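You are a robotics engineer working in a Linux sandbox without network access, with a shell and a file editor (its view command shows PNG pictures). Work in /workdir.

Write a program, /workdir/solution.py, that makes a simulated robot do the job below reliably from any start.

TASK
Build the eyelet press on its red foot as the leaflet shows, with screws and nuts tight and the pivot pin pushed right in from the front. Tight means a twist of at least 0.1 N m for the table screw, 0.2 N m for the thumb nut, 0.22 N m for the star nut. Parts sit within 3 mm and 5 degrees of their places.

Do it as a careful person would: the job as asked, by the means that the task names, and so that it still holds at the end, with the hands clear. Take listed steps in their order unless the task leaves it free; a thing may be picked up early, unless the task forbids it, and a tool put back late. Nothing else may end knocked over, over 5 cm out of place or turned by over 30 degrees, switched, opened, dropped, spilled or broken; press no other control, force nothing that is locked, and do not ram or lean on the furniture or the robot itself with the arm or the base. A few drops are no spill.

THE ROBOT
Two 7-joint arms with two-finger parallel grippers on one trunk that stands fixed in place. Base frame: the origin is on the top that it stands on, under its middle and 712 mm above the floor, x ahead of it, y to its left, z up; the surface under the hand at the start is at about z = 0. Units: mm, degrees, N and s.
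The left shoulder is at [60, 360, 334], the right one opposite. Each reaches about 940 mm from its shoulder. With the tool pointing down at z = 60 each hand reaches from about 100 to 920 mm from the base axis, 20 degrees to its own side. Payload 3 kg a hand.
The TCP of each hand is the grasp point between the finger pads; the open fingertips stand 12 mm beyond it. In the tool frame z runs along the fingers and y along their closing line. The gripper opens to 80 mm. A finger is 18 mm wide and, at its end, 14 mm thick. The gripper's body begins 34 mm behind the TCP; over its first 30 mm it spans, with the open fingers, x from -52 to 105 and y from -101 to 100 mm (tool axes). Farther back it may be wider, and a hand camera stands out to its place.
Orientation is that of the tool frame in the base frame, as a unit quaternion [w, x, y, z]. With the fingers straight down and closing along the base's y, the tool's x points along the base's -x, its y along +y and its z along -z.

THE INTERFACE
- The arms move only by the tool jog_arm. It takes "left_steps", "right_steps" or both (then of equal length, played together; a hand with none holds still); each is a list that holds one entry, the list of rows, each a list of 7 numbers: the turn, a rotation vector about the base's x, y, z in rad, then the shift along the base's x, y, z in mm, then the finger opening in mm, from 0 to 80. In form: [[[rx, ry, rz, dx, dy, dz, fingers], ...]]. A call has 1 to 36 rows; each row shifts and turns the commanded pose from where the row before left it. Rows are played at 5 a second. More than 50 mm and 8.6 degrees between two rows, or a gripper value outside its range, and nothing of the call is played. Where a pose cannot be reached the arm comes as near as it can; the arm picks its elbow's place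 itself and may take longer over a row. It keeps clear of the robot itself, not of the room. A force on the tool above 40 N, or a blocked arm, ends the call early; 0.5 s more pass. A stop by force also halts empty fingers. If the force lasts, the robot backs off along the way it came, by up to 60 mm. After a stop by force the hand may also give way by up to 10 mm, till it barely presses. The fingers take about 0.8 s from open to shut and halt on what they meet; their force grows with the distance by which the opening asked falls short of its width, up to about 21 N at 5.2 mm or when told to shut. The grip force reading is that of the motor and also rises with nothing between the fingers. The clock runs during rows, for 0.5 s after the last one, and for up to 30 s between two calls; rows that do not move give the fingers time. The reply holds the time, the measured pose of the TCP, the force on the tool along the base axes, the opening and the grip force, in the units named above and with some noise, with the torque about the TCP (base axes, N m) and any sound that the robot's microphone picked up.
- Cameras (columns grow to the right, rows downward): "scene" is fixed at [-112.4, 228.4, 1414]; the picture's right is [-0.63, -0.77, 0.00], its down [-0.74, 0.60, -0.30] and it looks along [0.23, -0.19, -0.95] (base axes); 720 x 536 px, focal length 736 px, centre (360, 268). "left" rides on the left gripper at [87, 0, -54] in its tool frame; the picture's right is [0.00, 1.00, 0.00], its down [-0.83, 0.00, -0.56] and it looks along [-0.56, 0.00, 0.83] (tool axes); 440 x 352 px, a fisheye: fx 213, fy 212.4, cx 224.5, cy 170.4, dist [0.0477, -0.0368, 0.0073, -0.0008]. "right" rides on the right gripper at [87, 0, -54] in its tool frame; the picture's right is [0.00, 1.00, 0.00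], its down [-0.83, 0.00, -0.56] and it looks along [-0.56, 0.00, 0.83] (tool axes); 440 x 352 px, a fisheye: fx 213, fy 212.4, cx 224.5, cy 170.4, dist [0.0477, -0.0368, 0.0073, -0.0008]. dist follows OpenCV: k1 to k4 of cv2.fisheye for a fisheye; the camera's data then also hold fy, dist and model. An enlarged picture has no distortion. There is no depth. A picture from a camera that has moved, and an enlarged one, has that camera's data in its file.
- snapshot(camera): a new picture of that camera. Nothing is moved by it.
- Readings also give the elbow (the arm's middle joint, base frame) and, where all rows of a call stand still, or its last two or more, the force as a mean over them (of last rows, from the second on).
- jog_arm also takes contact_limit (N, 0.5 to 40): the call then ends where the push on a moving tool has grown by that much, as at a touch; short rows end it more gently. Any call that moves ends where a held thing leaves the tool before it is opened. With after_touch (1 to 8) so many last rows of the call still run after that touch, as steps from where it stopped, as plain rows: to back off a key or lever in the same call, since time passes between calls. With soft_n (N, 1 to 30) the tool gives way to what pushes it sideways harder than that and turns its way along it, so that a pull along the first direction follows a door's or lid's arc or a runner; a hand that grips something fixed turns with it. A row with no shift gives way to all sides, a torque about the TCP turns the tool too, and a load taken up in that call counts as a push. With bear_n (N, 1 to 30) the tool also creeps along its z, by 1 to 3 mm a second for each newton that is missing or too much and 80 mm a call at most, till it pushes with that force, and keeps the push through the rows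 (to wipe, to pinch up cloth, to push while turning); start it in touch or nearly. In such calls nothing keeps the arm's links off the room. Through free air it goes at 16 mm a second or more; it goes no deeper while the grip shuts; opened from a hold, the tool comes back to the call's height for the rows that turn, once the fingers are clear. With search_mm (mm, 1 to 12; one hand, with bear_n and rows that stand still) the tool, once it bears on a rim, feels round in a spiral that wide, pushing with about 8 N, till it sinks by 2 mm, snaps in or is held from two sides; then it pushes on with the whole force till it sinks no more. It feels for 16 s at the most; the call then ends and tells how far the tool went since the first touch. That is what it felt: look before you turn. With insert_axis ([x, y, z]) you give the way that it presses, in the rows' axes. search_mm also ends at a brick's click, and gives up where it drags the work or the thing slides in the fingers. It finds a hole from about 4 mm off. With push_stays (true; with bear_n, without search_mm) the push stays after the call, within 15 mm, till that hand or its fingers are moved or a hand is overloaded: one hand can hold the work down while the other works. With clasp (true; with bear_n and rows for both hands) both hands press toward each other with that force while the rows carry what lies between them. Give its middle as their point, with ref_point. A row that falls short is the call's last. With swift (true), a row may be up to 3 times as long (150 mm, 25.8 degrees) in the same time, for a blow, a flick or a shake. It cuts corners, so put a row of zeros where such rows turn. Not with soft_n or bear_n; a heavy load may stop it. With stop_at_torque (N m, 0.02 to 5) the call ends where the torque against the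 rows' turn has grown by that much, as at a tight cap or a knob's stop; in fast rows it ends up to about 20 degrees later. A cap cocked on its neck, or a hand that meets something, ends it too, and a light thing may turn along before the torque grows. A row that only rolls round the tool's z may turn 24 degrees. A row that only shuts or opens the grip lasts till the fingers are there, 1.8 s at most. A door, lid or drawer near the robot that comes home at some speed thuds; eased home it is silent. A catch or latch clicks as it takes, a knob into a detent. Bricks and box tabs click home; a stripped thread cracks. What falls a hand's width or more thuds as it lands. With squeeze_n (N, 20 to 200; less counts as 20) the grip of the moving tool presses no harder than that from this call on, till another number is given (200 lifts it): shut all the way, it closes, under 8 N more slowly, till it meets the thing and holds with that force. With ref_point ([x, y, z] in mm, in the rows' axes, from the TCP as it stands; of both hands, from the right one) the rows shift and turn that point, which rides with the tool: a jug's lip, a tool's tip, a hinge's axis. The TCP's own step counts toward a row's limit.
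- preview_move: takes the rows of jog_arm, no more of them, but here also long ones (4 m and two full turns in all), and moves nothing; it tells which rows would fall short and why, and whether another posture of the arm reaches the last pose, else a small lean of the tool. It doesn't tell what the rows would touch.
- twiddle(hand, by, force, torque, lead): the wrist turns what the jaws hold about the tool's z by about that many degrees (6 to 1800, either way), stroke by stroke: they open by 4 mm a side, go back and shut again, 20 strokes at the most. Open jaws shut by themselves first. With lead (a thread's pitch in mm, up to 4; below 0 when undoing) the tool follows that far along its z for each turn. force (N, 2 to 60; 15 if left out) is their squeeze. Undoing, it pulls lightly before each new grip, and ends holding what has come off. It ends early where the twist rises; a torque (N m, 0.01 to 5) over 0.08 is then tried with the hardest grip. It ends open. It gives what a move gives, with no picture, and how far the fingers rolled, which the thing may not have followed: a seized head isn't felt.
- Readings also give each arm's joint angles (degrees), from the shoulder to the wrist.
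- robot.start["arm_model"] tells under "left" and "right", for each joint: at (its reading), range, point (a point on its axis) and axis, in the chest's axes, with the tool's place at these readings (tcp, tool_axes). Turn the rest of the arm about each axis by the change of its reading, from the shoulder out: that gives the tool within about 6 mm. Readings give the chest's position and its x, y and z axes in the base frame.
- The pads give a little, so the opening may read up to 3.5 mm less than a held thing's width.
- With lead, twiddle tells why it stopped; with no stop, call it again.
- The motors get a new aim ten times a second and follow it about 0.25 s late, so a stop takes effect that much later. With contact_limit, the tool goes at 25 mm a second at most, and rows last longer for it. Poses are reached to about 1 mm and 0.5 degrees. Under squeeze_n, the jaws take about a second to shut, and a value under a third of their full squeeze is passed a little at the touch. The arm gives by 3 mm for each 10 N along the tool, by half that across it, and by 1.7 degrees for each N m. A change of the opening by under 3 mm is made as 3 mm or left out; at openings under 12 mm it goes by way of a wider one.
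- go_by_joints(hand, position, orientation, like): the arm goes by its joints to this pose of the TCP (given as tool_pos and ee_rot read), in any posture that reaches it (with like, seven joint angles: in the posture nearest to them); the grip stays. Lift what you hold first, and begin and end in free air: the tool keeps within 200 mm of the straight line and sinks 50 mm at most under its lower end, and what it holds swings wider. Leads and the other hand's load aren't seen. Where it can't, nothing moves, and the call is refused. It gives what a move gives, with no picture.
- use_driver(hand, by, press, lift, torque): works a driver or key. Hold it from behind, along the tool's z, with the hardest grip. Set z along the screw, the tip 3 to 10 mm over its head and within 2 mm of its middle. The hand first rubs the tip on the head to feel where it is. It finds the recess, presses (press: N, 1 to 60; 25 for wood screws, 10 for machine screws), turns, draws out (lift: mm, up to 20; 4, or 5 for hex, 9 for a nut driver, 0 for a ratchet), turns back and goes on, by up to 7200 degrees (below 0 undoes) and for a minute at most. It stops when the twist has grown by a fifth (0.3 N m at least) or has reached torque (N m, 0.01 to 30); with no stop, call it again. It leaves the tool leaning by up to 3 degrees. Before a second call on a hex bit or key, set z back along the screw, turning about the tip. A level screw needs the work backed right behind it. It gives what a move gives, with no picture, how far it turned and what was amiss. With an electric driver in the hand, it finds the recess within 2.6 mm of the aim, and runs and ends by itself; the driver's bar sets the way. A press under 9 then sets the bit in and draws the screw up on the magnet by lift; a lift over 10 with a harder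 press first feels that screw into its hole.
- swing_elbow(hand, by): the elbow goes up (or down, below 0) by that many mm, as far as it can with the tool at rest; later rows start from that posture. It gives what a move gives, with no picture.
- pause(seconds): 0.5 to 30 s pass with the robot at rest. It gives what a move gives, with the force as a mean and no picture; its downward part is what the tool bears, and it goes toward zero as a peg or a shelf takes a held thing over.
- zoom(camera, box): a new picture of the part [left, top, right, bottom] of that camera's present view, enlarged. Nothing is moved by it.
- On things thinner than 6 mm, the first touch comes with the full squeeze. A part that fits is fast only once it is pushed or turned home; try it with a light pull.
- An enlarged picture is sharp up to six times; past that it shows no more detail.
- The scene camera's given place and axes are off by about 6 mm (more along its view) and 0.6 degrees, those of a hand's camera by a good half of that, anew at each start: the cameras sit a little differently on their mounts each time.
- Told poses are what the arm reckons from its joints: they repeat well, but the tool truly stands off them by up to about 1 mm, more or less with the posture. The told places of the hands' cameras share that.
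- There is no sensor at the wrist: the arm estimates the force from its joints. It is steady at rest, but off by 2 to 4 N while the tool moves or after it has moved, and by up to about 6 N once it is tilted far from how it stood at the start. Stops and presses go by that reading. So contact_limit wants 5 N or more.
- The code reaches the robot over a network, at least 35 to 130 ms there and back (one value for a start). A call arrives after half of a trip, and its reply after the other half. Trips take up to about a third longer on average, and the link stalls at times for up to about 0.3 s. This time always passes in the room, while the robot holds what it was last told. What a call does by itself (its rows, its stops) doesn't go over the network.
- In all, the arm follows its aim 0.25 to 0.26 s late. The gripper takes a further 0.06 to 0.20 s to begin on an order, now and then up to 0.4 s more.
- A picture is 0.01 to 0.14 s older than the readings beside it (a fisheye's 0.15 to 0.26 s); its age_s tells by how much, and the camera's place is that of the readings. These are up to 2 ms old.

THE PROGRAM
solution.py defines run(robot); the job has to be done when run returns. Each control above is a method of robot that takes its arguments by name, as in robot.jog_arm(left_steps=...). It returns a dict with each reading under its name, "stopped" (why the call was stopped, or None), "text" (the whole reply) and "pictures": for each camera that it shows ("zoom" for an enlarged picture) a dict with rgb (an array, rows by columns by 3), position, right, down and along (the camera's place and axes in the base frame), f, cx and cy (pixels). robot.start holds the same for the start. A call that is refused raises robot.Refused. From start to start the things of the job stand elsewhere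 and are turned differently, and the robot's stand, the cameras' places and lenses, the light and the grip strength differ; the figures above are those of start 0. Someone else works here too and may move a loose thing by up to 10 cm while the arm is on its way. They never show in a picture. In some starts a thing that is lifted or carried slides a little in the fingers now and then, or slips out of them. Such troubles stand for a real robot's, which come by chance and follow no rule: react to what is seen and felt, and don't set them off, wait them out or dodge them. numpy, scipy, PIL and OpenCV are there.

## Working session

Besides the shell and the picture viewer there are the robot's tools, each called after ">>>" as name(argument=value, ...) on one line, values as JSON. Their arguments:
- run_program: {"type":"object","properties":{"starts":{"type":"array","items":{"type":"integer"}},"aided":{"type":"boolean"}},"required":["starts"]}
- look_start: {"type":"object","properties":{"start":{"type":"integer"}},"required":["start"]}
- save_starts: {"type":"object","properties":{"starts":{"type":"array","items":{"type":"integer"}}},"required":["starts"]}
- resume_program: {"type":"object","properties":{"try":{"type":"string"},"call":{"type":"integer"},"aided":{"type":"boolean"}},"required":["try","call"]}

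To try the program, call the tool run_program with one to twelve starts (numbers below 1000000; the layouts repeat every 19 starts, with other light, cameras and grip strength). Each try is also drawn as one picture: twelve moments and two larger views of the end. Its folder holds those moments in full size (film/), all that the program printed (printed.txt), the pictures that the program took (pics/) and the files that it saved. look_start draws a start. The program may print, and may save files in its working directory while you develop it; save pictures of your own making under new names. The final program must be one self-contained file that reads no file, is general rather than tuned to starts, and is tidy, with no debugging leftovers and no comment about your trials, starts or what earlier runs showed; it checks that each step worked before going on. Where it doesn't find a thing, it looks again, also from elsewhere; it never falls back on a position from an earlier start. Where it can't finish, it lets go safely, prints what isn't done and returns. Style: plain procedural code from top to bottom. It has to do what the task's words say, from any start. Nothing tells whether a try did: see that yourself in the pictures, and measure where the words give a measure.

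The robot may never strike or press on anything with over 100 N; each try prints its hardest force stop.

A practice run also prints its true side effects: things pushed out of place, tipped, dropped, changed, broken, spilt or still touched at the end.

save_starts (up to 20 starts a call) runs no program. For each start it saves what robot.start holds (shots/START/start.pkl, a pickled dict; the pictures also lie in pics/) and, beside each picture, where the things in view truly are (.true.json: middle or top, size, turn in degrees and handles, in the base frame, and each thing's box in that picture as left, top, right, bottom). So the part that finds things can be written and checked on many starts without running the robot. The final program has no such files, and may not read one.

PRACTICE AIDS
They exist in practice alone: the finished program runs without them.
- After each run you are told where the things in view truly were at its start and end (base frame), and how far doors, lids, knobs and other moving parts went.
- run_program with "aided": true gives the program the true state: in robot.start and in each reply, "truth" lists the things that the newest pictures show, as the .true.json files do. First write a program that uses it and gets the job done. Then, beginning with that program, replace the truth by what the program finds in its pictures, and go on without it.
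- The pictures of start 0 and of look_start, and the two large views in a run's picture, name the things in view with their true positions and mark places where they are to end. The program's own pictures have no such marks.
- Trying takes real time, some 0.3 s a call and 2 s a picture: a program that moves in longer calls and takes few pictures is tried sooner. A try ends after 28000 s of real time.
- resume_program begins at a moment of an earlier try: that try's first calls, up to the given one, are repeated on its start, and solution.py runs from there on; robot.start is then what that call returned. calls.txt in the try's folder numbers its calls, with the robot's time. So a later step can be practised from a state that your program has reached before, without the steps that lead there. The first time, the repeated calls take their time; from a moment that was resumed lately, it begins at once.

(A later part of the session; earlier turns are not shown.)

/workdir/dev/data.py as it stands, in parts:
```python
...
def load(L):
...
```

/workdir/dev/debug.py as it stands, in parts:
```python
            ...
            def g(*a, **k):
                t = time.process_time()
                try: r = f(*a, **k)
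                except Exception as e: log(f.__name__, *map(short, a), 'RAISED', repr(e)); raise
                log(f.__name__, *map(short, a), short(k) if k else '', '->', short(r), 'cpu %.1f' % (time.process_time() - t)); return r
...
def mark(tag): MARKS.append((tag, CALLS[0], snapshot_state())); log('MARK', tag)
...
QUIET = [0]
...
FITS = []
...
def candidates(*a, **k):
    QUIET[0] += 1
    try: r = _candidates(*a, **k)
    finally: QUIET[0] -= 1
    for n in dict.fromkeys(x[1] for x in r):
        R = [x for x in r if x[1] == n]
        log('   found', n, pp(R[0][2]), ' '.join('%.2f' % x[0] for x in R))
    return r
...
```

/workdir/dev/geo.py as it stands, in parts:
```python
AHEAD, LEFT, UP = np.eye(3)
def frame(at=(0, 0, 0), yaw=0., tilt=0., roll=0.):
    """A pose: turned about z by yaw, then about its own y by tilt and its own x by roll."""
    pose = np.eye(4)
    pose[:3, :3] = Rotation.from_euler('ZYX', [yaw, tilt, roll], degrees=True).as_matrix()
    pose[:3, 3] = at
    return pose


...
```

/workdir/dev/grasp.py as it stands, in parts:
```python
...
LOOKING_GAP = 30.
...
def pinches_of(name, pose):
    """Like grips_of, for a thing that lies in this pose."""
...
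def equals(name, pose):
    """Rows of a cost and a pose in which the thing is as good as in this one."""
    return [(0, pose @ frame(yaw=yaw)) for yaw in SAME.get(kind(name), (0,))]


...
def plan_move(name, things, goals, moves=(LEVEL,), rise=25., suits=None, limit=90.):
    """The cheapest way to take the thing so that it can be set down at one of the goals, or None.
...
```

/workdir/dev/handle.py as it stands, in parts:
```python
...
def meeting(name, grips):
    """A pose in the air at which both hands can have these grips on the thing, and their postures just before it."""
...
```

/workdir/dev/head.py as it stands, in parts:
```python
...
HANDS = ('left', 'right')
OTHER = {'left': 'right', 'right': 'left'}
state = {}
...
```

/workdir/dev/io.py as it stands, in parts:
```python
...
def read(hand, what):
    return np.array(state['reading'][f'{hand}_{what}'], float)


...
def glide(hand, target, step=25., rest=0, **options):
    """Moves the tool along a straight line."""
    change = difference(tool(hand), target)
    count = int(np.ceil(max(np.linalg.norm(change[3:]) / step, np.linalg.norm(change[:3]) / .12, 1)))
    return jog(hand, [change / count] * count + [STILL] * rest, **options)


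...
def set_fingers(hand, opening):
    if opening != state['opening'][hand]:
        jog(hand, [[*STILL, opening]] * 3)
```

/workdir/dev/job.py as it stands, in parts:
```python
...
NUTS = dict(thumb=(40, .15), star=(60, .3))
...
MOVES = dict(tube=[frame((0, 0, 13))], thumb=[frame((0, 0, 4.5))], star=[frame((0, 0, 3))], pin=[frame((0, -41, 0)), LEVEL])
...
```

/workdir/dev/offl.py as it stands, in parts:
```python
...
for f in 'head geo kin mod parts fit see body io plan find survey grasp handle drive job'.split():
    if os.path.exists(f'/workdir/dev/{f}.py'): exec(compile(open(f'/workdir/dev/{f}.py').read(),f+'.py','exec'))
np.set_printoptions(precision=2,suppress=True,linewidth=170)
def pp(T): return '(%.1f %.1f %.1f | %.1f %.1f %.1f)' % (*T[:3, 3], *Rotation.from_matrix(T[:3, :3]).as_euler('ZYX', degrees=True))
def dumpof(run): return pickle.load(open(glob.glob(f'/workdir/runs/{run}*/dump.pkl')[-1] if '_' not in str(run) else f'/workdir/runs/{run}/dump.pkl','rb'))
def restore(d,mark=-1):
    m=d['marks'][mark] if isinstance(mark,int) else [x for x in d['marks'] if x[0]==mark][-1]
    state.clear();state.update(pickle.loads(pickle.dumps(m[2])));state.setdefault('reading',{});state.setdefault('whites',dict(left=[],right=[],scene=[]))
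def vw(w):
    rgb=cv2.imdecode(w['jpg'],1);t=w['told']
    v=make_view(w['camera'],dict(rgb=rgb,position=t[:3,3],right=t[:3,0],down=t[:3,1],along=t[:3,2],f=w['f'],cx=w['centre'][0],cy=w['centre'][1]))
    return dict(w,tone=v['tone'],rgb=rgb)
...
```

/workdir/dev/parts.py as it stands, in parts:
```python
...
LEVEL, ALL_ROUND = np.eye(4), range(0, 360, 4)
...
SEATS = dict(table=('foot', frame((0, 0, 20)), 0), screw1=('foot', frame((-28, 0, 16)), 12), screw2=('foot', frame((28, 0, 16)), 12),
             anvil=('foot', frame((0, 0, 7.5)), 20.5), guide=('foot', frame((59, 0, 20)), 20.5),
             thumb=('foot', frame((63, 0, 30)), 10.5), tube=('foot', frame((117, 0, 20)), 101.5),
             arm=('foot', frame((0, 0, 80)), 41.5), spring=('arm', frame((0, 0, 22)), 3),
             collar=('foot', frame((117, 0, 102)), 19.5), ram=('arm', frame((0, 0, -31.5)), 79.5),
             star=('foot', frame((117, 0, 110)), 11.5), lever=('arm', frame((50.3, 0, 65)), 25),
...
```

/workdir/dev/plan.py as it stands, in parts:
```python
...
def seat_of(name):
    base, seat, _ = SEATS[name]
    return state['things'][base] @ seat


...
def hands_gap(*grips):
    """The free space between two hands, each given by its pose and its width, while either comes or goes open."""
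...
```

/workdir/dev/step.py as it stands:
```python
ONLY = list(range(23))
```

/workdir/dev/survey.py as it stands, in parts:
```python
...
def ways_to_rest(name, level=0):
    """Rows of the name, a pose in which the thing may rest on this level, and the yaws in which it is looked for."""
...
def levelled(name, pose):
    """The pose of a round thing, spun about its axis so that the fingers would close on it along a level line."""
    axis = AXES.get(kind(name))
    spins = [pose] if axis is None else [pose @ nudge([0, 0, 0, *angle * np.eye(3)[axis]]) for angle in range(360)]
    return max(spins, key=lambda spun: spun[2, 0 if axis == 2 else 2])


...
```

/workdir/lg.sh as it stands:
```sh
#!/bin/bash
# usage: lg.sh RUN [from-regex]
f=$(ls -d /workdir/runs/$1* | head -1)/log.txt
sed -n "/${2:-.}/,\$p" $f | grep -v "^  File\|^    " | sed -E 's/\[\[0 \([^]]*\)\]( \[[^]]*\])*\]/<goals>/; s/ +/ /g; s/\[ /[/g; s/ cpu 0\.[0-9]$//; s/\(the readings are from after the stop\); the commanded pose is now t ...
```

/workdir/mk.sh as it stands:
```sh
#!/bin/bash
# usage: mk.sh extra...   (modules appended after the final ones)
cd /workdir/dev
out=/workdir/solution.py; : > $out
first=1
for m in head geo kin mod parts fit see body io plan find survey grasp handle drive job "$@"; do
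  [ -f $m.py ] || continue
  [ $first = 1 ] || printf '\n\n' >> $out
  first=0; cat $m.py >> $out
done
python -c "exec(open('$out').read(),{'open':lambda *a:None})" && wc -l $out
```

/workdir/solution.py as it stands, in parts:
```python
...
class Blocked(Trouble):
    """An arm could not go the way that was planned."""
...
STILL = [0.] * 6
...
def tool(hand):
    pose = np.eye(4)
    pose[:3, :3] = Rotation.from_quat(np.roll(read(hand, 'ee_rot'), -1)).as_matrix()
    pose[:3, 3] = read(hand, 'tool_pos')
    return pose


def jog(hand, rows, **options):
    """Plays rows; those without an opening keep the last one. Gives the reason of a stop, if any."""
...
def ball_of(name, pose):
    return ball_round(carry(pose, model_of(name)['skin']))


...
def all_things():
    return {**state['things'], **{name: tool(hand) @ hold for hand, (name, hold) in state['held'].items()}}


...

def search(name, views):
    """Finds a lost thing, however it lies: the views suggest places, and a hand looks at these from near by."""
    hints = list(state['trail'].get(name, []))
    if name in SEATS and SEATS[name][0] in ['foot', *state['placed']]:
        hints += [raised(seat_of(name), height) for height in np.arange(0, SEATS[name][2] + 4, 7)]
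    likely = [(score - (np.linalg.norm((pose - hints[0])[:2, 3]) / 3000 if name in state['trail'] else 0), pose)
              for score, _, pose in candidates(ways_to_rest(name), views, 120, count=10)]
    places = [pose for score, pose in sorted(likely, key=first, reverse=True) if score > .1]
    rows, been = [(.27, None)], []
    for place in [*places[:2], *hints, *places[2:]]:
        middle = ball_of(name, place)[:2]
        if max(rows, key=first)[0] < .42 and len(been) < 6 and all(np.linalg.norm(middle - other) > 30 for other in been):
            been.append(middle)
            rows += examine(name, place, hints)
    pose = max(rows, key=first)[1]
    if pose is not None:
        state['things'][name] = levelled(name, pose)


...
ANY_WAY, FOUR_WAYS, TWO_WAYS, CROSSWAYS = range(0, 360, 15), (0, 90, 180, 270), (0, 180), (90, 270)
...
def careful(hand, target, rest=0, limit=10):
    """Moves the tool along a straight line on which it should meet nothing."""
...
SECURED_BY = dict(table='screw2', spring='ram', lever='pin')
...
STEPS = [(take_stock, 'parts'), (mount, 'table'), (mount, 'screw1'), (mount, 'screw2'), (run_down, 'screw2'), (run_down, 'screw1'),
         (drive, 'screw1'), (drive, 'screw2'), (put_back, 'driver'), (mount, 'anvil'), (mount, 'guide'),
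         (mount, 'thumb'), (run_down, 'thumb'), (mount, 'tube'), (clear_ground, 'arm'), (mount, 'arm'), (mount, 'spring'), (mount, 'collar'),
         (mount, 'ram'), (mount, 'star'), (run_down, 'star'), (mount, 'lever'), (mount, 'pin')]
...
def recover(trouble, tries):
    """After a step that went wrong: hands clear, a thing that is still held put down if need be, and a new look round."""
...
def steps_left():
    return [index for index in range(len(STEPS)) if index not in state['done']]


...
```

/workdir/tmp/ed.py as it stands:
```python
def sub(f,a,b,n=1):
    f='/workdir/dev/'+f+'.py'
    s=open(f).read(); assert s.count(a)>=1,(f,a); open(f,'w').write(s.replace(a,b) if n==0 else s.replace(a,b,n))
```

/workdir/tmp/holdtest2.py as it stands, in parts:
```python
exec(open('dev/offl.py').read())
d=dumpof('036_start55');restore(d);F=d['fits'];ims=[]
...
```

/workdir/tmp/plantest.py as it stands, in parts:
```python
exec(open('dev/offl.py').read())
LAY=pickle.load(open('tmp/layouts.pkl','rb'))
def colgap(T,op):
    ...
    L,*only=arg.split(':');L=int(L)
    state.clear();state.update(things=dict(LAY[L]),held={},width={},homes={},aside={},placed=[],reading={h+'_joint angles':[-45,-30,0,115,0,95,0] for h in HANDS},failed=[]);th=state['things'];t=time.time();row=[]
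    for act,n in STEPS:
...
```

```bash
cd /workdir && cat > tmp/e22.py <<'E'
import sys; sys.path.insert(0,'/workdir/tmp')
from ed import sub
sub('job',"    while not done and len(twists) < 360 * (due / pitch + 10) / plan['degrees'] + 30 * (name in NUTS):","    while not done and due > -3:")
sub('job',"    glide(hand, start, contact_limit=10)\n    return turned","    return turned")
sub('job',"""    if hand not in state['held']:
        set_fingers(hand, 60)
""","""    if hand not in state['held']:
        set_fingers(hand, max(state['opening'][hand], LOOKING_GAP))
""")
sub('grasp',"spring=[((0, 0, 3)","spring=[((0, 0, 1)")
sub('grasp',"thumb=[((0, 0, 5)","thumb=[((0, 0, 4)")
E
python tmp/e22.py; cat >> tmp/ed.py <<'E'
def cut(f,a,b,new):
    p='/workdir/dev/'+f+'.py';s=open(p).read();i=s.index(a);j=s.index(b,i) if b else len(s);open(p,'w').write(s[:i]+new+s[j:])
E
cat > tmp/falltest.py <<'E'
exec(open('dev/offl.py').read())
LAY=pickle.load(open('tmp/layouts.pkl','rb'));M=[]
def log(*a): M.append(a)
tl=lambda g:round(np.degrees(np.arcsin(g[2,0])))
for n in sys.argv[1:]:
  for _,rest,_ in ways_to_rest(n):
    state.clear();state.update(things={k:v for k,v in LAY[0].items() if k in('foot','fan','leaflet')},held={},width={},homes={},trail={},placed=[],reading={h+'_joint angles':[-45,-30,0,115,0,95,0] for h in HANDS},failed=[]);th=state['things'];t=time.time()
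    for k in list(SEATS)[:list(SEATS).index(n)]: th[k]=seat_of(k);state['placed'].append(k)
    th[n]=levelled(n,frame(th['foot'][:3,3]+[-120,100,0],33)@rest)
    moves=MOVES.get(n,[LEVEL]);entry=SEATS[n][2]
    p=plan_move(n,th,equals(n,seat_of(n)),moves,25 if n=='pin' else max(25,entry+6)-moves[0][2,3],upright if n in NUTS else None,55)
    s='%s %s pinches %d: '%(n,pp(rest)[-22:],len(pinches_of(n,th[n])))
    if p:
        s+='%s tilt %d w %.0f total %.0f'%(p['hand'],tl(p['place']@p['grip']),p['width'],p['total'])
        if 'then' in p:
            t1=time.time();s+=' then tilt %d w %.0f gap %.1f'%(tl(p['then'][0]),p['then'][1],hands_gap((p['grip'],p['width']),p['then']))
            del th[n]
            try: pose,q=meeting(n,{p['hand']:p['grip'],OTHER[p['hand']]:p['then'][0]});s+=' meet %.1f n%d %.0fs'%(*M[-1][1:3],time.time()-t1)
            except Trouble: s+=' NO MEETING'
    else: s+='NONE'
    print(s,'%.0fs'%(time.time()-t),flush=True)
E
(python tmp/falltest.py screw1 anvil guide thumb tube > tmp/h1.txt 2>&1 & python tmp/falltest.py arm spring ram star lever pin > tmp/h2.txt 2>&1; wait); cat tmp/h1.txt tmp/h2.txt
```

```text
screw1 0.0 0.0 | 0.0 0.0 0.0) pinches 2: right tilt 0 w 11 total 1 19s
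screw1 .0 2.8 | 0.0 81.5 0.0) pinches 10: right tilt 0 w 6 total 14 then tilt 15 w 11 gap 4.1 meet 0.4 n3 0s 6s
screw1 2.0 | 180.0 0.0 180.0) pinches 18: right tilt 0 w 6 total 12 then tilt 0 w 11 gap 5.0 meet 4.2 n26 0s 68s
anvil 0.0 0.0 | 0.0 0.0 0.0) pinches 0: right tilt 0 w 20 total 2 16s
anvil .0 4.8 | 0.0 76.0 0.0) pinches 14: right tilt 0 w 10 total 14 then tilt 15 w 20 gap 5.5 meet 0.8 n5 0s 9s
<sys>:0: UserWarning: Gimbal lock detected. Setting third angle to zero since it is not possible to uniquely determine all angles.
anvil 0 10.0 | 0.0 90.0 0.0) pinches 16: right tilt 0 w 10 total 11 then tilt 0 w 20 gap 4.0 meet 0.8 n5 0s 10s
anvil .2 | 180.0 28.0 180.0) pinches 14: right tilt 0 w 10 total 9 then tilt 0 w 20 gap 5.7 meet 1.1 n12 0s 6s
guide 0.0 0.0 | 0.0 0.0 0.0) pinches 78: right tilt 30 w 48 total 15 17s
guide 0 18.0 | 0.0 90.0 0.0) pinches 50: NONE 32s
guide  18.0 | 0.0 -90.0 0.0) pinches 50: right tilt 0 w 48 total 21 then tilt 0 w 48 gap 4.0 meet 0.1 n1 0s 21s
guide 14.2 | 0.0 14.5 180.0) pinches 54: right tilt 30 w 48 total 33 then tilt 30 w 48 gap 4.2 meet 1.8 n11 0s 41s
guide 0 24.0 | 0.0 0.0 90.0) pinches 24: right tilt -15 w 36 total 36 then tilt -15 w 48 gap 2.7 meet 0.2 n22 0s 18s
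guide  24.0 | 0.0 0.0 -90.0) pinches 24: right tilt -15 w 36 total 23 then tilt -15 w 48 gap 2.7 meet 3.3 n20 0s 11s
thumb 0.0 0.0 | 0.0 0.0 0.0) pinches 14: right tilt 0 w 26 total 8 15s
thumb .0 5.9 | 0.0 51.5 0.0) pinches 18: NONE 8s
thumb 0 12.9 | 0.0 90.0 0.0) pinches 18: right tilt -15 w 26 total 18 then tilt 0 w 26 gap 2.9 meet 3.0 n18 0s 5s
thumb 6.0 | 180.0 0.0 180.0) pinches 18: right tilt 0 w 26 total 12 then tilt 0 w 26 gap 9.4 meet 9.1 n55 0s 51s
tube 0.0 0.0 | 0.0 0.0 0.0) pinches 0: right tilt 15 w 32 total 10 5s
tube 0 16.0 | 0.0 90.0 0.0) pinches 16: right tilt 0 w 32 total 19 then tilt 0 w 32 gap 15.0 meet 0.3 n3 0s 9s
arm 0.0 0.0 | 0.0 0.0 0.0) pinches 0: right tilt 0 w 25 total 4 3s
arm 9 17.7 | 0.0 0.0 92.0) pinches 24: right tilt 0 w 22 total 14 then tilt 0 w 25 gap 8.0 meet 0.6 n4 0s 22s
arm  17.7 | 0.0 0.0 -92.0) pinches 24: right tilt 0 w 22 total 14 then tilt 0 w 25 gap 8.0 meet 0.5 n3 0s 17s
spring 0.0 0.0 | 0.0 0.0 0.0) pinches 0: right tilt 0 w 23 total 4 19s
<sys>:0: UserWarning: Gimbal lock detected. Setting third angle to zero since it is not possible to uniquely determine all angles.
spring 0 11.3 | 0.0 90.0 0.0) pinches 18: right tilt 0 w 23 total 15 then tilt 0 w 23 gap 3.5 meet 0.8 n5 0s 17s
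ram 0.0 0.0 | 0.0 0.0 0.0) pinches 2: right tilt 0 w 22 total 2 4s
ram .0 5.9 | 0.0 86.3 0.0) pinches 35: right tilt 0 w 12 total 9 then tilt 0 w 22 gap 9.5 meet 0.0 n1 0s 10s
ram 8.0 | 180.0 0.0 180.0) pinches 22: right tilt 0 w 12 total 9 then tilt 0 w 22 gap 15.0 meet 2.9 n18 0s 14s
star 0.0 0.0 | 0.0 0.0 0.0) pinches 28: right tilt 0 w 34 total 10 9s
star 0 17.2 | 0.0 0.0 90.0) pinches 18: right tilt -30 w 38 total 37 then tilt 0 w 34 gap 6.3 meet 1.9 n12 0s 13s
star 6.0 | 180.0 0.0 180.0) pinches 36: right tilt 0 w 34 total 12 then tilt 0 w 34 gap 4.9 meet 3.5 n22 0s 39s
lever 0 12.3 | 0.0 -1.3 0.0) pinches 0: right tilt 1 w 12 total 8 3s
lever .0 6.3 | 0.0 2.0 90.0) pinches 45: right tilt 0 w 24 total 11 then tilt 0 w 12 gap 3.3 meet 2.0 n12 0s 20s
pin .0 9.4 | 0.0 0.0 -8.7) pinches 18: left tilt 24 w 19 total 18 9s
pin 0 12.0 | 0.0 0.0 90.0) pinches 18: right tilt 0 w 8 total 17 then tilt 0 w 19 gap 15.0 meet 1.4 n10 0s 6s
```

```bash
cd /workdir && python - <<'E'
import sys; sys.path.insert(0,'/workdir/tmp')
from ed import sub
sub('grasp',"(14, 0, 5), (-14, 0, 9))","(16, 0, 4), (-16, 0, 4))")
sub('grasp',"[((0, y, 5), AHEAD, 36) for y in (16, -16)]","[((0, y, 4), AHEAD, 36) for y in (21, -21)]")
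E
python tmp/falltest.py guide 2>&1 | grep -v Gimbal; grep -h -i "left the\|leaves the\|slipped" runs/0*/log.txt | cut -c1-200 | head -20
```

```text
guide 0.0 0.0 | 0.0 0.0 0.0) pinches 62: right tilt 30 w 48 total 15 15s
guide 0 18.0 | 0.0 90.0 0.0) pinches 38: NONE 25s
guide  18.0 | 0.0 -90.0 0.0) pinches 38: right tilt 0 w 48 total 21 then tilt 0 w 48 gap 6.0 meet 0.3 n2 0s 19s
guide 14.2 | 0.0 14.5 180.0) pinches 54: right tilt 0 w 48 total 21 then tilt 0 w 48 gap 2.9 meet 1.2 n12 0s 21s
guide 0 24.0 | 0.0 0.0 90.0) pinches 18: right tilt 30 w 36 total 32 then tilt -15 w 48 gap 2.7 meet 1.3 n9 0s 13s
guide  24.0 | 0.0 0.0 -90.0) pinches 18: right tilt -15 w 36 total 23 then tilt -15 w 48 gap 3.7 meet 3.4 n21 0s 10s
[260 330s]   > jog_arm stopped in row 5 (left hand): the held thing left the tool; the commanded pose is now the measured one
[262 331s] take driver <left tilt 0 cost 3 6 wait -45 at (202.5 -112.0 14.7 | 85.5 -2.3 0.2) top [ 203. -112.  160.]> RAISED Trouble('the left hand was stopped: stopped in row 5 (left hand): the held 
<run_path>.Trouble: the left hand was stopped: stopped in row 5 (left hand): the held thing left the tool; the commanded pose is now the measured one
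[609 1172s]   > jog_arm stopped in row 3 (left hand): the held thing left the tool; the commanded pose is now the measured one
[613 1179s]   > jog_arm stopped in row 4 (left hand): the held thing left the tool; the commanded pose is now the measured one
[1306 3094s] bring right <24> [(0.0 0.0 0.0 | 0.0 0.0 0.0) (0.0 0.0 0.0 | 0.0 0.0 -45.0) (0.0 0.0 0.0 | 0.0 0.0 45.0)] 15 RAISED Trouble('the driver has left the fingers')
[1306 3094s] TROUBLE drive screw2 the driver has left the fingers
    raise Trouble(f'the {name} has left the fingers')
<run_path>.Trouble: the driver has left the fingers
[229 278s]   > jog_arm stopped in row 5 (right hand): the held thing left the tool; the commanded pose is now the measured one
[229 278s] take spring <right tilt 0 cost 1 1 wait -45 at (232.9 87.8 22.0 | -0.2 -0.0 0.0) top [233.  88. 167.]> RAISED Trouble('the right hand was stopped: stopped in row 5 (right hand): the held th
[229 278s] TROUBLE mount spring the right hand was stopped: stopped in row 5 (right hand): the held thing left the tool; the commanded pose is now the measured one
[317 316s]   > go_by_joints heard: thud, thud / stopped (left hand): the held thing left the tool; the commanded pose is now the measured one
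    if not push_home(hand, name, target, way) or slipped_out(hand):
[156 164s]   > go_by_joints stopped (right hand): the held thing left the tool; the commanded pose is now the measured one
[345 378s]   > jog_arm stopped in row 10 (left hand): the held thing left the tool; the commanded pose is now the measured one
[345 378s] take screw2 <left tilt 0 cost 1 1 wait -45 at (395.8 -214.5 35.0 | 150.0 0.0 -0.0) top [ 396. -215.  160.]> RAISED Blocked('the left hand was stopped: stopped in row 10 (left hand): the hel
[345 378s] TROUBLE mount screw2 the left hand was stopped: stopped in row 10 (left hand): the held thing left the tool; the commanded pose is now the measured one
[5013 3804s]   > jog_arm stopped in row 6 (right hand): the held thing left the tool; the commanded pose is now the measured one
[5013 3804s] take lever <right tilt 0 cost 7 7 wait -45 at (306.5 -87.6 24.6 | -59.7 -0.3 -0.2) top [306. -88. 170.]> RAISED Blocked('the right hand was stopped: stopped in row 6 (right hand): the hel
```

```bash
cd /workdir && python - <<'E'
import sys; sys.path.insert(0,'/workdir/tmp')
from ed import sub
sub('grasp',"(0, 1.5, CROSSWAYS, 36, 2)]","(0, 1.5, CROSSWAYS, 36, 2), (8, 1.5, TWO_WAYS, 48, 4)]")
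E
cat > dev/drop.py <<'E'
DROPPED = {}
def maybe_drop(hand, phase):
    if hand not in state['held']: return
    name = state['held'][hand][0]
    if 'rng' not in DROPPED: DROPPED['rng'] = np.random.default_rng(int(abs(state['things']['foot'][0, 3]) * 1000))
    rng = DROPPED['rng']
    if name not in DROPPED: DROPPED[name] = rng.choice(['lift', 'over'], p=[.8, .2]) if name in DROPS and name not in state.get('dropped', []) else None
    return DROPPED[name] == phase and name
def do_drop(hand, name):
    DROPPED[name] = None; state.setdefault('dropped', []).append(name)
    log('DROP', name, pp(tool(hand) @ state['held'][hand][1]))
    v = DROPPED['rng'].normal(size=6) * [.03, .03, .03, 5, 5, 2]
    jog(hand, [[*v, state['width'][hand] + 6]] * 3 + [STILL] * 3); set_fingers(hand, 0)
    raise Blocked('dropped on purpose')
_go_out, _go_in, _search = go_out, go_in, search
def go_out(plan):
    hand = plan['hand']; name = maybe_drop(hand, 'lift')
    if name:
        start = [tool(hand), *plan['corners']][-1]; careful(hand, start)
        careful(hand, frame(DROPPED['rng'].uniform(.15, 1) * (plan['top'] - start)[:3, 3]) @ start); do_drop(hand, name)
    _go_out(plan)
def go_in(plan, bend):
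    hand = plan['hand']; name = maybe_drop(hand, 'over')
    if name: do_drop(hand, name)
    _go_in(plan, bend)
def search(name, views):
    mark('search ' + name)
    _search(name, views)
    log('RESULT', name, name in state['things'] and (pp(state['things'][name]), ball_of(name, state['things'][name])[:3]))
_examine = examine
def examine(name, place, hints):
    n = len(VIEWS); QUIET[0] += 1
    try: r = _examine(name, place, hints)
    finally: QUIET[0] -= 1
    r = sorted(r, key=first, reverse=True)
    log('EXAMINE', name, ball_of(name, place)[:3], 'views', n, len(VIEWS) - 1, *['%.2f %s' % (s, pp(p)) for s, p in r[:2]])
    if r: FITS.append((name, list(range(n, len(VIEWS))), place, r[0][1], all_things(), CALLS[0]))
    return r
DROPS = list(SEATS)
E
python - <<'E'
s=open('/workdir/dev/drop.py').read();i=s.index('def search');j=s.index('DROPS = list')
open('/workdir/dev/debug.py','a').write('_search = search\n'+s[i:j]);open('/workdir/dev/drop.py','w').write(s[:i].replace("_go_out, _go_in, _search = go_out, go_in, search","_go_out, _go_in = go_out, go_in")+s[j:])
E
cat >> dev/drop.py <<'E'
def work():
    tries, trouble, index = [0] * len(STEPS), None, 0
    while steps_left():
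        try:
            if tries[index] >= 5 and index not in state['done']:
                if state['held'] and tries[index] > 7 or STEPS[index][1] in ('arm', 'tube', 'parts'): return
                if not state['held']: state['done'].add(index); state['things'][STEPS[index][1]] = frame((0, 0, -500)); state['placed'].append(STEPS[index][1]); SECURED_BY.pop(STEPS[index][1], 0); print('SKIPPED', STEPS[index][1]); log('SKIPPED')
            if sum(tries) > 50: return
            if trouble: recover(trouble, tries[index])
            trouble, index = None, steps_left()[0]
            action, name = STEPS[index]
            action(name); state['done'].add(index); mark(action.__name__ + ' ' + name)
        except (Trouble, state['robot'].Refused) as caught:
            trouble = caught; tries[index] += 1
            if 'purpose' not in str(trouble): print(f'{STEPS[index][1]}: {str(trouble)[:60]}')
            log('TROUBLE', STEPS[index][0].__name__, STEPS[index][1], trouble); mark('trouble')
E
echo "ONLY = [i for i in range(23) if STEPS[i][0] not in (run_down, drive, put_back)]" > dev/step.py; ./mk.sh debug step drop t2; python - <<'E'
# undefined names check
import ast,builtins,symtable
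src=open('/workdir/solution.py').read();top=symtable.symtable(src,'s','exec');defined={s.get_name() for s in top.get_symbols() if s.is_assigned() or s.is_imported() or s.is_namespace()}|set(dir(builtins));used=set()
def walk(t):
    for s in t.get_symbols():
        if s.is_referenced() and (s.is_global() or t is top): used.add(s.get_name())
    for c in t.get_children(): walk(c)
walk(top);print('undefined',used-defined);print('unused',defined-used-set(dir(builtins)))
open('/workdir/tmp/names.py','w').write('''import ast,builtins,symtable
src=open('/workdir/solution.py').read();top=symtable.symtable(src,'s','exec');defined={s.get_name() for s in top.get_symbols() if s.is_assigned() or s.is_imported() or s.is_namespace()}|set(dir(builtins));used=set()
def walk(t):
    for s in t.get_symbols():
        if s.is_referenced() and (s.is_global() or t is top): used.add(s.get_name())
    for c in t.get_children(): walk(c)
walk(top);print('undefined',used-defined);print('unused',defined-used-set(dir(builtins)))
''')
E
```

```text
2367 /workdir/solution.py
undefined {'FIRST_CALL', 'BLOB'}
unused {'traced', 'ONLY'}
```

```bash
cd /workdir && cat > tmp/cand.py <<'E'
exec(open('dev/offl.py').read())
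d=dumpof(sys.argv[1]);name=sys.argv[2];a,b=map(int,sys.argv[3].split('-'))
call=d['views'][b]['call'];k=max(i for i,m in enumerate(d['marks']) if m[1]<=call);restore(d,k);state['held']={};state['things'].pop(name,0)
views=[vw(w) for w in d['views'][a:b+1] if w['aim'][2]==0];t=time.time()
for s,_,p in candidates(ways_to_rest(name),views,120,count=10)[:5]: print('%.2f'%s,pp(p))
print(len(views),'%.0fs'%(time.time()-t))
E
python tmp/cand.py 036_start54 anvil 252-312 2>&1 | grep -v Gimbal & python tmp/cand.py 036_start54 lever 3425-3485 2>&1 | grep -v Gimbal; wait
```

```text
0.66 (424.9 51.5 3.3 | -98.1 76.0 -0.0)
0.53 (418.5 37.1 29.9 | 110.0 28.0 -180.0)
0.52 (411.5 21.8 28.8 | -158.7 28.0 180.0)
0.50 (415.5 19.0 29.6 | -130.3 28.0 -180.0)
0.46 (445.7 34.8 3.9 | -160.6 76.0 0.0)
53 5s
0.62 (260.3 -52.3 9.4 | 121.5 2.3 89.0)
0.37 (577.5 382.8 12.1 | -178.5 -2.0 -0.2)
0.37 (257.1 -53.5 10.0 | 123.7 -0.0 0.1)
0.35 (316.8 -155.1 12.2 | -63.2 -1.2 0.2)
0.31 (384.5 169.9 10.4 | 91.6 -0.8 -0.7)
53 10s
```

>>> run_program(starts=[57,59,62,64], aided=true)

```text
start 57: the program ran to its end; ended at 4779 s after 4695 calls; force stops 0; side effects: none; picture: runs/038_start57/film.png
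truly, at the start (base frame, mm): press table middle [210.0, 265.0, 4.0], turned 10.0 degrees; eyelet anvil middle [362.0, -200.0, 17.0], turned 131.0 degrees; edge guide middle [218.0, 109.0, 9.0], turned 87.0 degrees; spacer tube middle [340.0, 147.0, 30.0], turned 178.0 degrees; press arm middle [91.0, 177.0, 39.0], turned 126.0 degrees; clamp collar middle [397.0, 121.0, 4.0], turned -113.0 degrees; return spring middle [450.0, 142.0, 13.0], turned 111.0 degrees; press ram middle [413.0, -403.0, 52.0], turned -84.0 degrees; press lever middle [306.0, -518.0, 11.0], turned 23.0 degrees; pivot pin middle [317.0, -410.0, 20.0], turned -84.0 degrees; table screw middle [399.0, -259.0, 19.0], turned -84.0 degrees; table screw middle [403.0, -301.0, 19.0], turned -84.0 degrees; thumb nut middle [187.0, -267.0, 8.0], turned -87.0 degrees; star nut middle [186.0, -352.0, 8.0], turned -65.0 degrees; desk fan vanes middle [414.0, 343.0, 265.0], turned to 0.0 degrees (shut 0.0, open 180.0); desk fan plug middle [685.0, 130.0, 160.0], turned -90.0 degrees
truly, at the end (base frame, mm): press table middle [334.0, -35.0, 24.0], turned 91.0 degrees; eyelet anvil middle [334.0, -35.0, 25.0], turned -167.0 degrees; edge guide middle [334.0, -95.0, 29.0], turned -90.0 degrees; spacer tube middle [334.0, -152.0, 50.0], turned 2.0 degrees; press arm middle [335.0, -93.0, 118.0], turned -90.0 degrees; clamp collar middle [334.0, -152.0, 107.0], turned 158.0 degrees; return spring middle [511.0, 174.0, 11.0], turned 115.0 degrees; press ram middle [334.0, -35.0, 86.0], turned -137.0 degrees; press lever middle [262.0, 112.0, 11.0], turned 3.0 degrees; pivot pin middle [335.0, -83.0, 143.0], turned 85.0 degrees; table screw middle [475.0, -245.0, 4.0], turned 5.0 degrees; table screw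 middle [334.0, -63.0, 27.0], turned -163.0 degrees; thumb nut middle [334.0, -98.0, 44.0], turned 150.0 degrees; star nut middle [174.0, -353.0, 8.0], turned -75.0 degrees; desk fan vanes middle [414.0, 343.0, 265.0], turned to 0.0 degrees (shut 0.0, open 180.0)
truly, parts that move: desk fan vanes turns from 0 (shut) to 180 (open) degrees: 0 at the start, 0 to 0 on the way, 0 at the end; desk fan speed dial turns from 0 (shut) to 120 (open) degrees: 0 at the start, 0 to 0 on the way, 0 at the end
table: the table is not where it was
screw1: no way to take the screw1
screw1: no way to take the screw1
screw1: no way to take the screw1
screw1: no way to take the screw1
SKIPPED screw1
arm: the right arm was stopped on its way
arm: the right arm was stopped on its way
spring: no way to take the spring
spring: no way to take the spring
spring: no way to take the spring
spring: no way to take the spring
SKIPPED spring
star: the star did not slide along
star: the star is not to be found
star: the fingers missed the lever
star: the fingers missed the lever
SKIPPED star
lever: the fingers missed the lever
lever: the fingers missed the lever
lever: the fingers missed the lever
lever: the fingers missed the lever
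lever: the fingers missed the lever
SKIPPED lever
END []

start 59: the program ran to its end; ended at 2062 s after 2688 calls; force stops 0; side effects: none; picture: runs/038_start59/film.png
truly, at the start (base frame, mm): press table middle [32.0, 171.0, 4.0], turned 75.0 degrees; eyelet anvil middle [236.0, -392.0, 17.0], turned 49.0 degrees; edge guide middle [279.0, 117.0, 9.0], turned 91.0 degrees; spacer tube middle [246.0, 242.0, 30.0], turned 84.0 degrees; press arm middle [362.0, 179.0, 39.0], turned 1.0 degrees; clamp collar middle [202.0, 181.0, 4.0], turned -177.0 degrees; return spring middle [176.0, 242.0, 13.0], turned -123.0 degrees; press ram middle [395.0, -369.0, 52.0], turned -90.0 degrees; press lever middle [366.0, -469.0, 11.0], turned 35.0 degrees; pivot pin middle [299.0, -366.0, 20.0], turned -90.0 degrees; table screw middle [395.0, -224.0, 19.0], turned -90.0 degrees; table screw middle [395.0, -267.0, 19.0], turned -90.0 degrees; thumb nut middle [195.0, -198.0, 8.0], turned -66.0 degrees; star nut middle [100.0, -214.0, 8.0], turned 10.0 degrees; desk fan vanes middle [414.0, 393.0, 265.0], turned to 0.0 degrees (shut 0.0, open 180.0); desk fan plug middle [685.0, 180.0, 160.0], turned -90.0 degrees
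truly, at the end (base frame, mm): press table middle [334.0, 15.0, 24.0], turned -90.0 degrees; eyelet anvil middle [187.0, -463.0, 9.0], turned 46.0 degrees; edge guide middle [334.0, -44.0, 29.0], turned -90.0 degrees; spacer tube middle [228.0, -76.0, 16.0], turned 5.0 degrees; press arm middle [362.0, 179.0, 39.0], turned 1.0 degrees; clamp collar middle [202.0, 181.0, 4.0], turned -177.0 degrees; return spring middle [176.0, 242.0, 13.0], turned -123.0 degrees; press ram middle [395.0, -369.0, 52.0], turned -90.0 degrees; press lever middle [366.0, -469.0, 11.0], turned 35.0 degrees; pivot pin middle [299.0, -366.0, 20.0], turned -90.0 degrees; table screw middle [401.0, -221.0, 29.0], turned -84.0 degrees; table screw middle [392.0, -275.0, 22.0], turned -33.0 degrees; thumb nut middle [334.0, -48.0, 44.0], turned -109.0 degrees; star nut middle [100.0, -214.0, 8.0], turned 10.0 degrees; desk fan vanes middle [418.0, 391.0, 265.0], turned to -0.9 degrees (shut 0.0, open 180.0)
truly, parts that move: desk fan vanes turns from 0 (shut) to 180 (open) degrees: 0 at the start, -0.9 to 0 on the way, -0.9 at the end; desk fan speed dial turns from 0 (shut) to 120 (open) degrees: 0 at the start, 0 to 0 on the way, 0 at the end
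table: the table did not slide along
screw1: no way to take the screw1
screw1: no way to take the screw1
screw1: no way to take the screw1
screw1: no way to take the screw1
SKIPPED screw1
screw2: no way to take the screw2
screw2: no way to take the screw2
screw2: no way to take the screw2
screw2: no way to take the screw2
SKIPPED screw2
anvil: no free way for the left arm
anvil: the right hand was stopped: stopped in row 5 (right hand): t
anvil: no way to take the anvil
anvil: no way to take the anvil
anvil: no way to take the anvil
SKIPPED anvil
tube: no way to take the tube
tube: no way to take the tube
tube: no way to take the tube
tube: no way to take the tube
not done: mount tube
not done: clear ground arm
not done: mount arm
not done: mount spring
not done: mount collar
not done: mount ram
not done: mount star
not done: mount lever
not done: mount pin
END [13, 14, 15, 16, 17, 18, 19, 21, 22]

start 62: the program ran to its end; ended at 4487 s after 4319 calls; force stops 0; side effects: ep tube was dropped, not set down; ep lever was dropped, not set down; ep ram was dropped, not set down; picture: runs/038_start62/film.png
truly, at the start (base frame, mm): press table middle [133.0, 80.0, 4.0], turned -38.0 degrees; eyelet anvil middle [163.0, -253.0, 17.0], turned 130.0 degrees; edge guide middle [264.0, 71.0, 9.0], turned -4.0 degrees; spacer tube middle [360.0, 115.0, 30.0], turned -166.0 degrees; press arm middle [281.0, 250.0, 39.0], turned -88.0 degrees; clamp collar middle [160.0, 268.0, 4.0], turned -99.0 degrees; return spring middle [217.0, 253.0, 13.0], turned 66.0 degrees; press ram middle [408.0, -413.0, 52.0], turned -93.0 degrees; press lever middle [406.0, -141.0, 11.0], turned 92.0 degrees; pivot pin middle [312.0, -405.0, 20.0], turned -93.0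 degrees; table screw middle [416.0, -269.0, 19.0], turned -93.0 degrees; table screw middle [414.0, -312.0, 19.0], turned -93.0 degrees; thumb nut middle [228.0, -227.0, 8.0], turned 34.0 degrees; star nut middle [224.0, -362.0, 8.0], turned -82.0 degrees; desk fan vanes middle [414.0, 344.0, 265.0], turned to 0.0 degrees (shut 0.0, open 180.0); desk fan plug middle [685.0, 130.0, 160.0], turned -90.0 degrees
truly, at the end (base frame, mm): press table middle [334.0, -35.0, 24.0], turned -90.0 degrees; eyelet anvil middle [143.0, -203.0, 9.0], turned 124.0 degrees; edge guide middle [334.0, -93.0, 29.0], turned -90.0 degrees; spacer tube middle [334.0, -152.0, 50.0], turned 1.0 degrees; press arm middle [335.0, -93.0, 118.0], turned -90.0 degrees; clamp collar middle [164.0, 265.0, 4.0], turned -102.0 degrees; return spring middle [335.0, -34.0, 111.0], turned -129.0 degrees; press ram middle [335.0, -35.0, 90.0], turned 42.0 degrees; press lever middle [338.0, -24.0, 141.0], turned -92.0 degrees; pivot pin middle [335.0, -83.0, 143.0], turned -98.0 degrees; table screw middle [334.0, -7.0, 27.0], turned 30.0 degrees; table screw middle [334.0, -63.0, 27.0], turned -20.0 degrees; thumb nut middle [334.0, -98.0, 44.0], turned -105.0 degrees; star nut middle [334.0, -152.0, 126.0], turned 150.0 degrees; desk fan vanes middle [414.0, 344.0, 265.0], turned to 0.0 degrees (shut 0.0, open 180.0)
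truly, parts that move: desk fan vanes turns from 0 (shut) to 180 (open) degrees: 0 at the start, 0 to 0 on the way, 0 at the end; desk fan speed dial turns from 0 (shut) to 120 (open) degrees: 0 at the start, 0 to 0 on the way, 0 at the end
anvil: no way to take the anvil
anvil: no way to take the anvil
anvil: no way to take the anvil
anvil: no way to take the anvil
SKIPPED anvil
tube: the right hand was stopped: stopped in row 4 (right hand): t
collar: the collar did not slide along
collar: the collar is not where it was
collar: the collar did not slide along
collar: the collar did not slide along
collar: the collar did not slide along
SKIPPED collar
spring: the spring is not in its seat
spring: the spring is not to be found
spring: no way to take the spring
spring: no way to take the spring
SKIPPED spring
ram: the ram is not where it was
ram: the left hand was stopped: stopped in row 6 (left hand): the
ram: the fingers met something at the ram
END []

start 64: the program ran to its end; ended at 6223 s after 6007 calls; force stops 0; side effects: ep arm was dropped, not set down; ep table was dropped, not set down; ep ram was dropped, not set down; picture: runs/038_start64/film.png
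truly, at the start (base frame, mm): press table middle [306.0, 123.0, 4.0], turned -97.0 degrees; eyelet anvil middle [437.0, -103.0, 17.0], turned 62.0 degrees; edge guide middle [462.0, 155.0, 9.0], turned -172.0 degrees; spacer tube middle [151.0, 104.0, 30.0], turned 9.0 degrees; press arm middle [385.0, 107.0, 39.0], turned 101.0 degrees; clamp collar middle [217.0, 121.0, 4.0], turned -144.0 degrees; return spring middle [185.0, 238.0, 13.0], turned 52.0 degrees; press ram middle [422.0, -403.0, 52.0], turned -85.0 degrees; press lever middle [454.0, -466.0, 11.0], turned 8.0 degrees; pivot pin middle [326.0, -409.0, 20.0], turned -85.0 degrees; table screw middle [409.0, -259.0, 19.0], turned -85.0 degrees; table screw middle [413.0, -301.0, 19.0], turned -85.0 degrees; thumb nut middle [109.0, -228.0, 8.0], turned -93.0 degrees; star nut middle [218.0, -350.0, 8.0], turned -94.0 degrees; desk fan plug middle [685.0, 130.0, 160.0], turned -90.0 degrees; desk fan vanes middle [414.0, 344.0, 265.0], turned to 0.0 degrees (shut 0.0, open 180.0)
truly, at the end (base frame, mm): press table middle [334.0, -37.0, 24.0], turned 91.0 degrees; eyelet anvil middle [262.0, -39.0, 9.0], turned 178.0 degrees; edge guide middle [335.0, -95.0, 29.0], turned -89.0 degrees; spacer tube middle [334.0, -152.0, 50.0], turned 1.0 degrees; press arm middle [334.0, -93.0, 118.0], turned -90.0 degrees; clamp collar middle [333.0, -152.0, 107.0], turned -172.0 degrees; return spring middle [154.0, 262.0, 11.0], turned 52.0 degrees; press ram middle [333.0, -35.0, 69.0], turned 170.0 degrees; press lever middle [289.0, 79.0, 8.0], turned -124.0 degrees; pivot pin middle [268.0, 107.0, 7.0], turned -46.0 degrees; table screw middle [397.0, -258.0, 20.0], turned -85.0 degrees; table screw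 middle [379.0, -299.0, 12.0], turned -109.0 degrees; star nut middle [334.0, -152.0, 126.0], turned 90.0 degrees; desk fan vanes middle [414.0, 343.0, 265.0], turned to 0.0 degrees (shut 0.0, open 180.0)
truly, parts that move: desk fan vanes turns from 0 (shut) to 180 (open) degrees: 0 at the start, 0 to 0 on the way, 0 at the end; desk fan speed dial turns from 0 (shut) to 120 (open) degrees: 0 at the start, 0 to 0 on the way, 0 at the end
table: the table did not slide along
screw1: no way to take the screw1
screw1: no way to take the screw1
screw1: no way to take the screw1
screw1: no way to take the screw1
SKIPPED screw1
screw2: no way to take the screw2
screw2: no way to take the screw2
screw2: no way to take the screw2
screw2: no way to take the screw2
SKIPPED screw2
anvil: no way to take the anvil
anvil: no way to take the anvil
anvil: no way to take the anvil
anvil: no way to take the anvil
SKIPPED anvil
tube: the left arm was stopped on its way
tube: the left arm was stopped on its way
arm: the arm did not go home
spring: no way to take the spring
spring: no way to take the spring
spring: no way to take the spring
spring: no way to take the spring
SKIPPED spring
ram: the ram is not where it was
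ram: the ram is not in its seat
ram: no way to take the ram
SKIPPED ram
lever: the lever is not where it was
lever: no way to take the lever
lever: no way to take the lever
lever: no way to take the lever
lever: no way to take the lever
SKIPPED lever
pin: the pin did not go home
pin: the pin did not go home
pin: the pin did not go home
pin: the fingers met something at the pin
SKIPPED pin
FAILED e 2365, in run
    _run(robot); print('END', steps_left())
    ~~~~^^^^^^^
  File "solution.py", line 2211, in run
    work()
    ~~~~^^
  File "solution.py", line 2349, in work
    trouble, index = None, steps_left()[0]
                           ~~~~~~~~~~~~^^^
IndexError: list index out of range
```

```bash
cd /workdir; for s in 57 59 62 64; do echo "== $s"; tail -1 runs/038_start$s/log.txt; grep "DROP\|RESULT\|SKIPPED\|hand_over\|MARK mount" runs/038_start$s/log.txt | sed -E "s/^\[([0-9]+) [0-9]+s\]/\1/; s/, array.*//; s/hand_over (left|right).*(->|RAISED)/HO \2/; s/\.[0-9]([ )])/\1/g; s/DROP ([a-z12]+) \([-0-9]+ [-0-9]+ ([0-9]+).*/DROP \1 z\2/; s/MARK mount/OK/; s/ cpu.*//; s/RESULT //; s/['(]//g" | awk '{k=$2" "$3" "$4; if (k!=p) printf "%s; ", $0; p=k}'; echo; done | cut -c1-2600
```

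```text
== 57
[4695 4779s] real 4937 cpu 968
150 DROP table z131; 254 table 261 211 -0 | 8 0 0); 376 table 311 238 -0 | 6 -0 -0); 417 OK table; 438 DROP screw1 z90; 545 screw1 463 -259 2 | -19 -81 0); 552 OK table; 815 SKIPPED; 921 DROP screw2 z76; 1047 screw2 403 -302 7 | -76 -0 -0); 1054 OK table; 1097 OK screw2; 1109 DROP anvil z133; 1216 anvil 352 -222 17 | 66 -90 -4); 1283 OK anvil; 1301 DROP guide z105; 1423 guide 218 117 17 | 88 -90 -5); 1488 OK guide; 1503 DROP thumb z82; 1610 thumb 192 -252 -0 | -102 -0 -0); 1646 OK thumb; 1664 DROP tube z81; 1774 tube 339 145 -0 | -2 0 0); 1817 OK tube; 1835 DROP arm z84; 1939 arm 226 36 0 | 129 -0 -0); 2059 arm 233 37 17 | 151 0 -92); 2188 arm 237 29 17 | 130 0 -92); 2252 OK arm; 2277 DROP spring z168; 2429 spring 520 181 3 | -159 -89 -177); 2743 spring 520 182 3 | -159 -89 -177); 2743 SKIPPED; 2852 DROP collar z65; 2964 collar 400 120 -0 | -138 -0 0); 3003 OK collar; 3021 DROP ram z173; 3125 ram 329 52 6 | -91 -86 0); 3201 OK ram; 3379 star False; 3522 star 332 -513 12 | -159 -0 85); 3546 DROP lever z157; 3693 star 317 111 16 | -2 0 90); 3706 lever 324 102 7 | -1 1 90); 3874 star 316 114 16 | -1 0 90); 3888 SKIPPED; 4527 DROP pin z114; 4642 pin 485 -508 9 | -95 0 -8); 4692 OK pin; 
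== 59
[2688 2062s] real 2465 cpu 424
159 DROP table z59; 265 table 115 172 -2 | 75 -0 -0); 389 table 133 142 0 | 75 -0 0); 428 OK table; 450 DROP screw1 z114; 625 screw1 579 -323 2 | -179 -81 -0); 633 OK table; 895 SKIPPED; 995 DROP screw2 z91; 1129 screw2 394 -264 18 | 79 -76 -0); 1141 OK table; 1403 SKIPPED; 1678 anvil 178 -477 4 | -123 -76 -0); 1852 SKIPPED; 1957 DROP guide z93; 2064 guide 274 142 14 | -128 14 -180); 2127 OK guide; 2146 DROP thumb z134; 2234 thumb 411 -74 -1 | 168 -0 0); 2289 OK thumb; 2314 DROP tube z167; 2416 driver 190 -18 12 | -98 2 -0); 2427 tube 230 -106 15 | -81 90 -175); 
== 62
[4319 4487s] real 4642 cpu 922
148 DROP table z48; 253 table 138 77 0 | 140 0 0); 296 OK table; 317 DROP screw1 z141; 438 screw1 333 -7 16 | 20 -0 -0); 445 OK table; 453 OK screw1; 473 DROP screw2 z72; 601 screw2 412 -310 8 | 166 -0 -0); 608 OK table; 651 OK screw2; 671 DROP anvil z119; 758 anvil 156 -193 3 | 30 -76 -0); 1016 SKIPPED; 1123 DROP guide z146; 1226 guide 246 -62 18 | -34 -90 -174); 1279 OK guide; 1300 DROP thumb z63; 1392 thumb 229 -231 -0 | 157 -0 -0); 1435 OK thumb; 1560 tube 360 115 0 | 14 -0 0); 1585 DROP tube z167; 1698 tube 333 -152 20 | -88 0 0); 1705 OK tube; 1720 DROP lever z155; 1822 lever 404 -90 12 | 94 -1 0); 1868 DROP arm z68; 1976 arm 291 270 0 | -96 -0 0); 2021 OK arm; 2037 DROP spring z44; 2142 spring 237 258 0 | 53 -0 0); 2186 OK spring; 2372 collar 141 -198 0 | 177 -0 0); 2476 collar 159 267 -0 | -45 -0 -0); 2717 collar 163 264 -0 | -52 -0 -0); 2734 SKIPPED; 2839 DROP ram z172; 3008 ram 369 -78 34 | -88 -86 -0); 3142 spring False; 3261 spring 167 3 20 | -91 -83 178); 3352 SKIPPED; 3614 ram 334 -36 45 | -87 -2 -0); 3755 ram 334 -37 45 | -87 -2 -0); 3897 OK ram; 3913 DROP star z131; 4019 star 294 -367 8 | 37 0 0); 4056 OK star; 4093 OK lever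; 4115 DROP pin z122; 4255 pin 447 -568 9 | -80 -0 -8); 4263 OK lever; 4316 OK pin; 
== 64
[5976 6223s] real 6525 cpu 1325
254 table 302 153 -0 | 82 -0 -0); 276 DROP table z144; 384 table 302 152 -0 | 82 -0 -0); 427 OK table; 444 DROP screw1 z72; 621 screw1 389 -259 -0 | -129 -0 0); 631 OK table; 894 SKIPPED; 1000 DROP screw2 z123; 1137 screw2 388 -305 10 | -28 -81 0); 1144 OK table; 1408 SKIPPED; 1519 DROP anvil z134; 1622 anvil 337 12 4 | -92 -76 -0); 1886 SKIPPED; 1994 DROP guide z204; 2101 guide 460 34 0 | 174 -0 -0); 2168 OK guide; 2194 DROP thumb z144; 2298 thumb 220 40 -0 | 113 -0 -0); 2338 OK thumb; 2355 DROP tube z96; 2677 tube 147 107 -0 | 3 0 0); 2718 OK tube; 2738 DROP arm z136; 2896 arm 321 122 5 | -83 -7 -0); 3051 arm 307 100 0 | 0 -0 0); 3093 OK arm; 3113 DROP spring z120; 3251 spring 143 270 8 | 143 -90 -1); 3515 SKIPPED; 3622 DROP collar z79; 3731 collar 214 124 -0 | 90 -0 0); 3776 OK collar; 3794 DROP ram z125; 3895 ram 500 -447 6 | 1 -86 -0); 3915 DROP lever z101; 4017 lever 512 -483 6 | 10 2 89); 4159 ram 488 -398 6 | 61 -86 0); 4405 ram 369 -85 22 | 89 -88 -178); 4405 SKIPPED; 4517 DROP star z112; 4607 star 243 -293 0 | 25 0 -0); 4651 OK star; 4771 lever 252 187 5 | -4 2 90); 4830 OK lever; 4849 DROP pin z99; 5015 lever 354 -120 40 | -88 -1 -0); 5060 pin False; 5206 pin 440 -508 8 | -75 0 -8); 5469 lever 352 -115 26 | -92 1 89); 5469 SKIPPED; 
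```

```bash
cd /workdir && for s in 57 59 62 64; do echo "== $s"; W=200 ./lg.sh 038_start$s | grep -B4 "\] slide " | grep -v "^--" | sed -E 's/the commanded pose.*//; s/the force on the tool changed by as much as was asked/touch/' | head -15; done
```

```text
== 57
== 59
== 62
== 64
```

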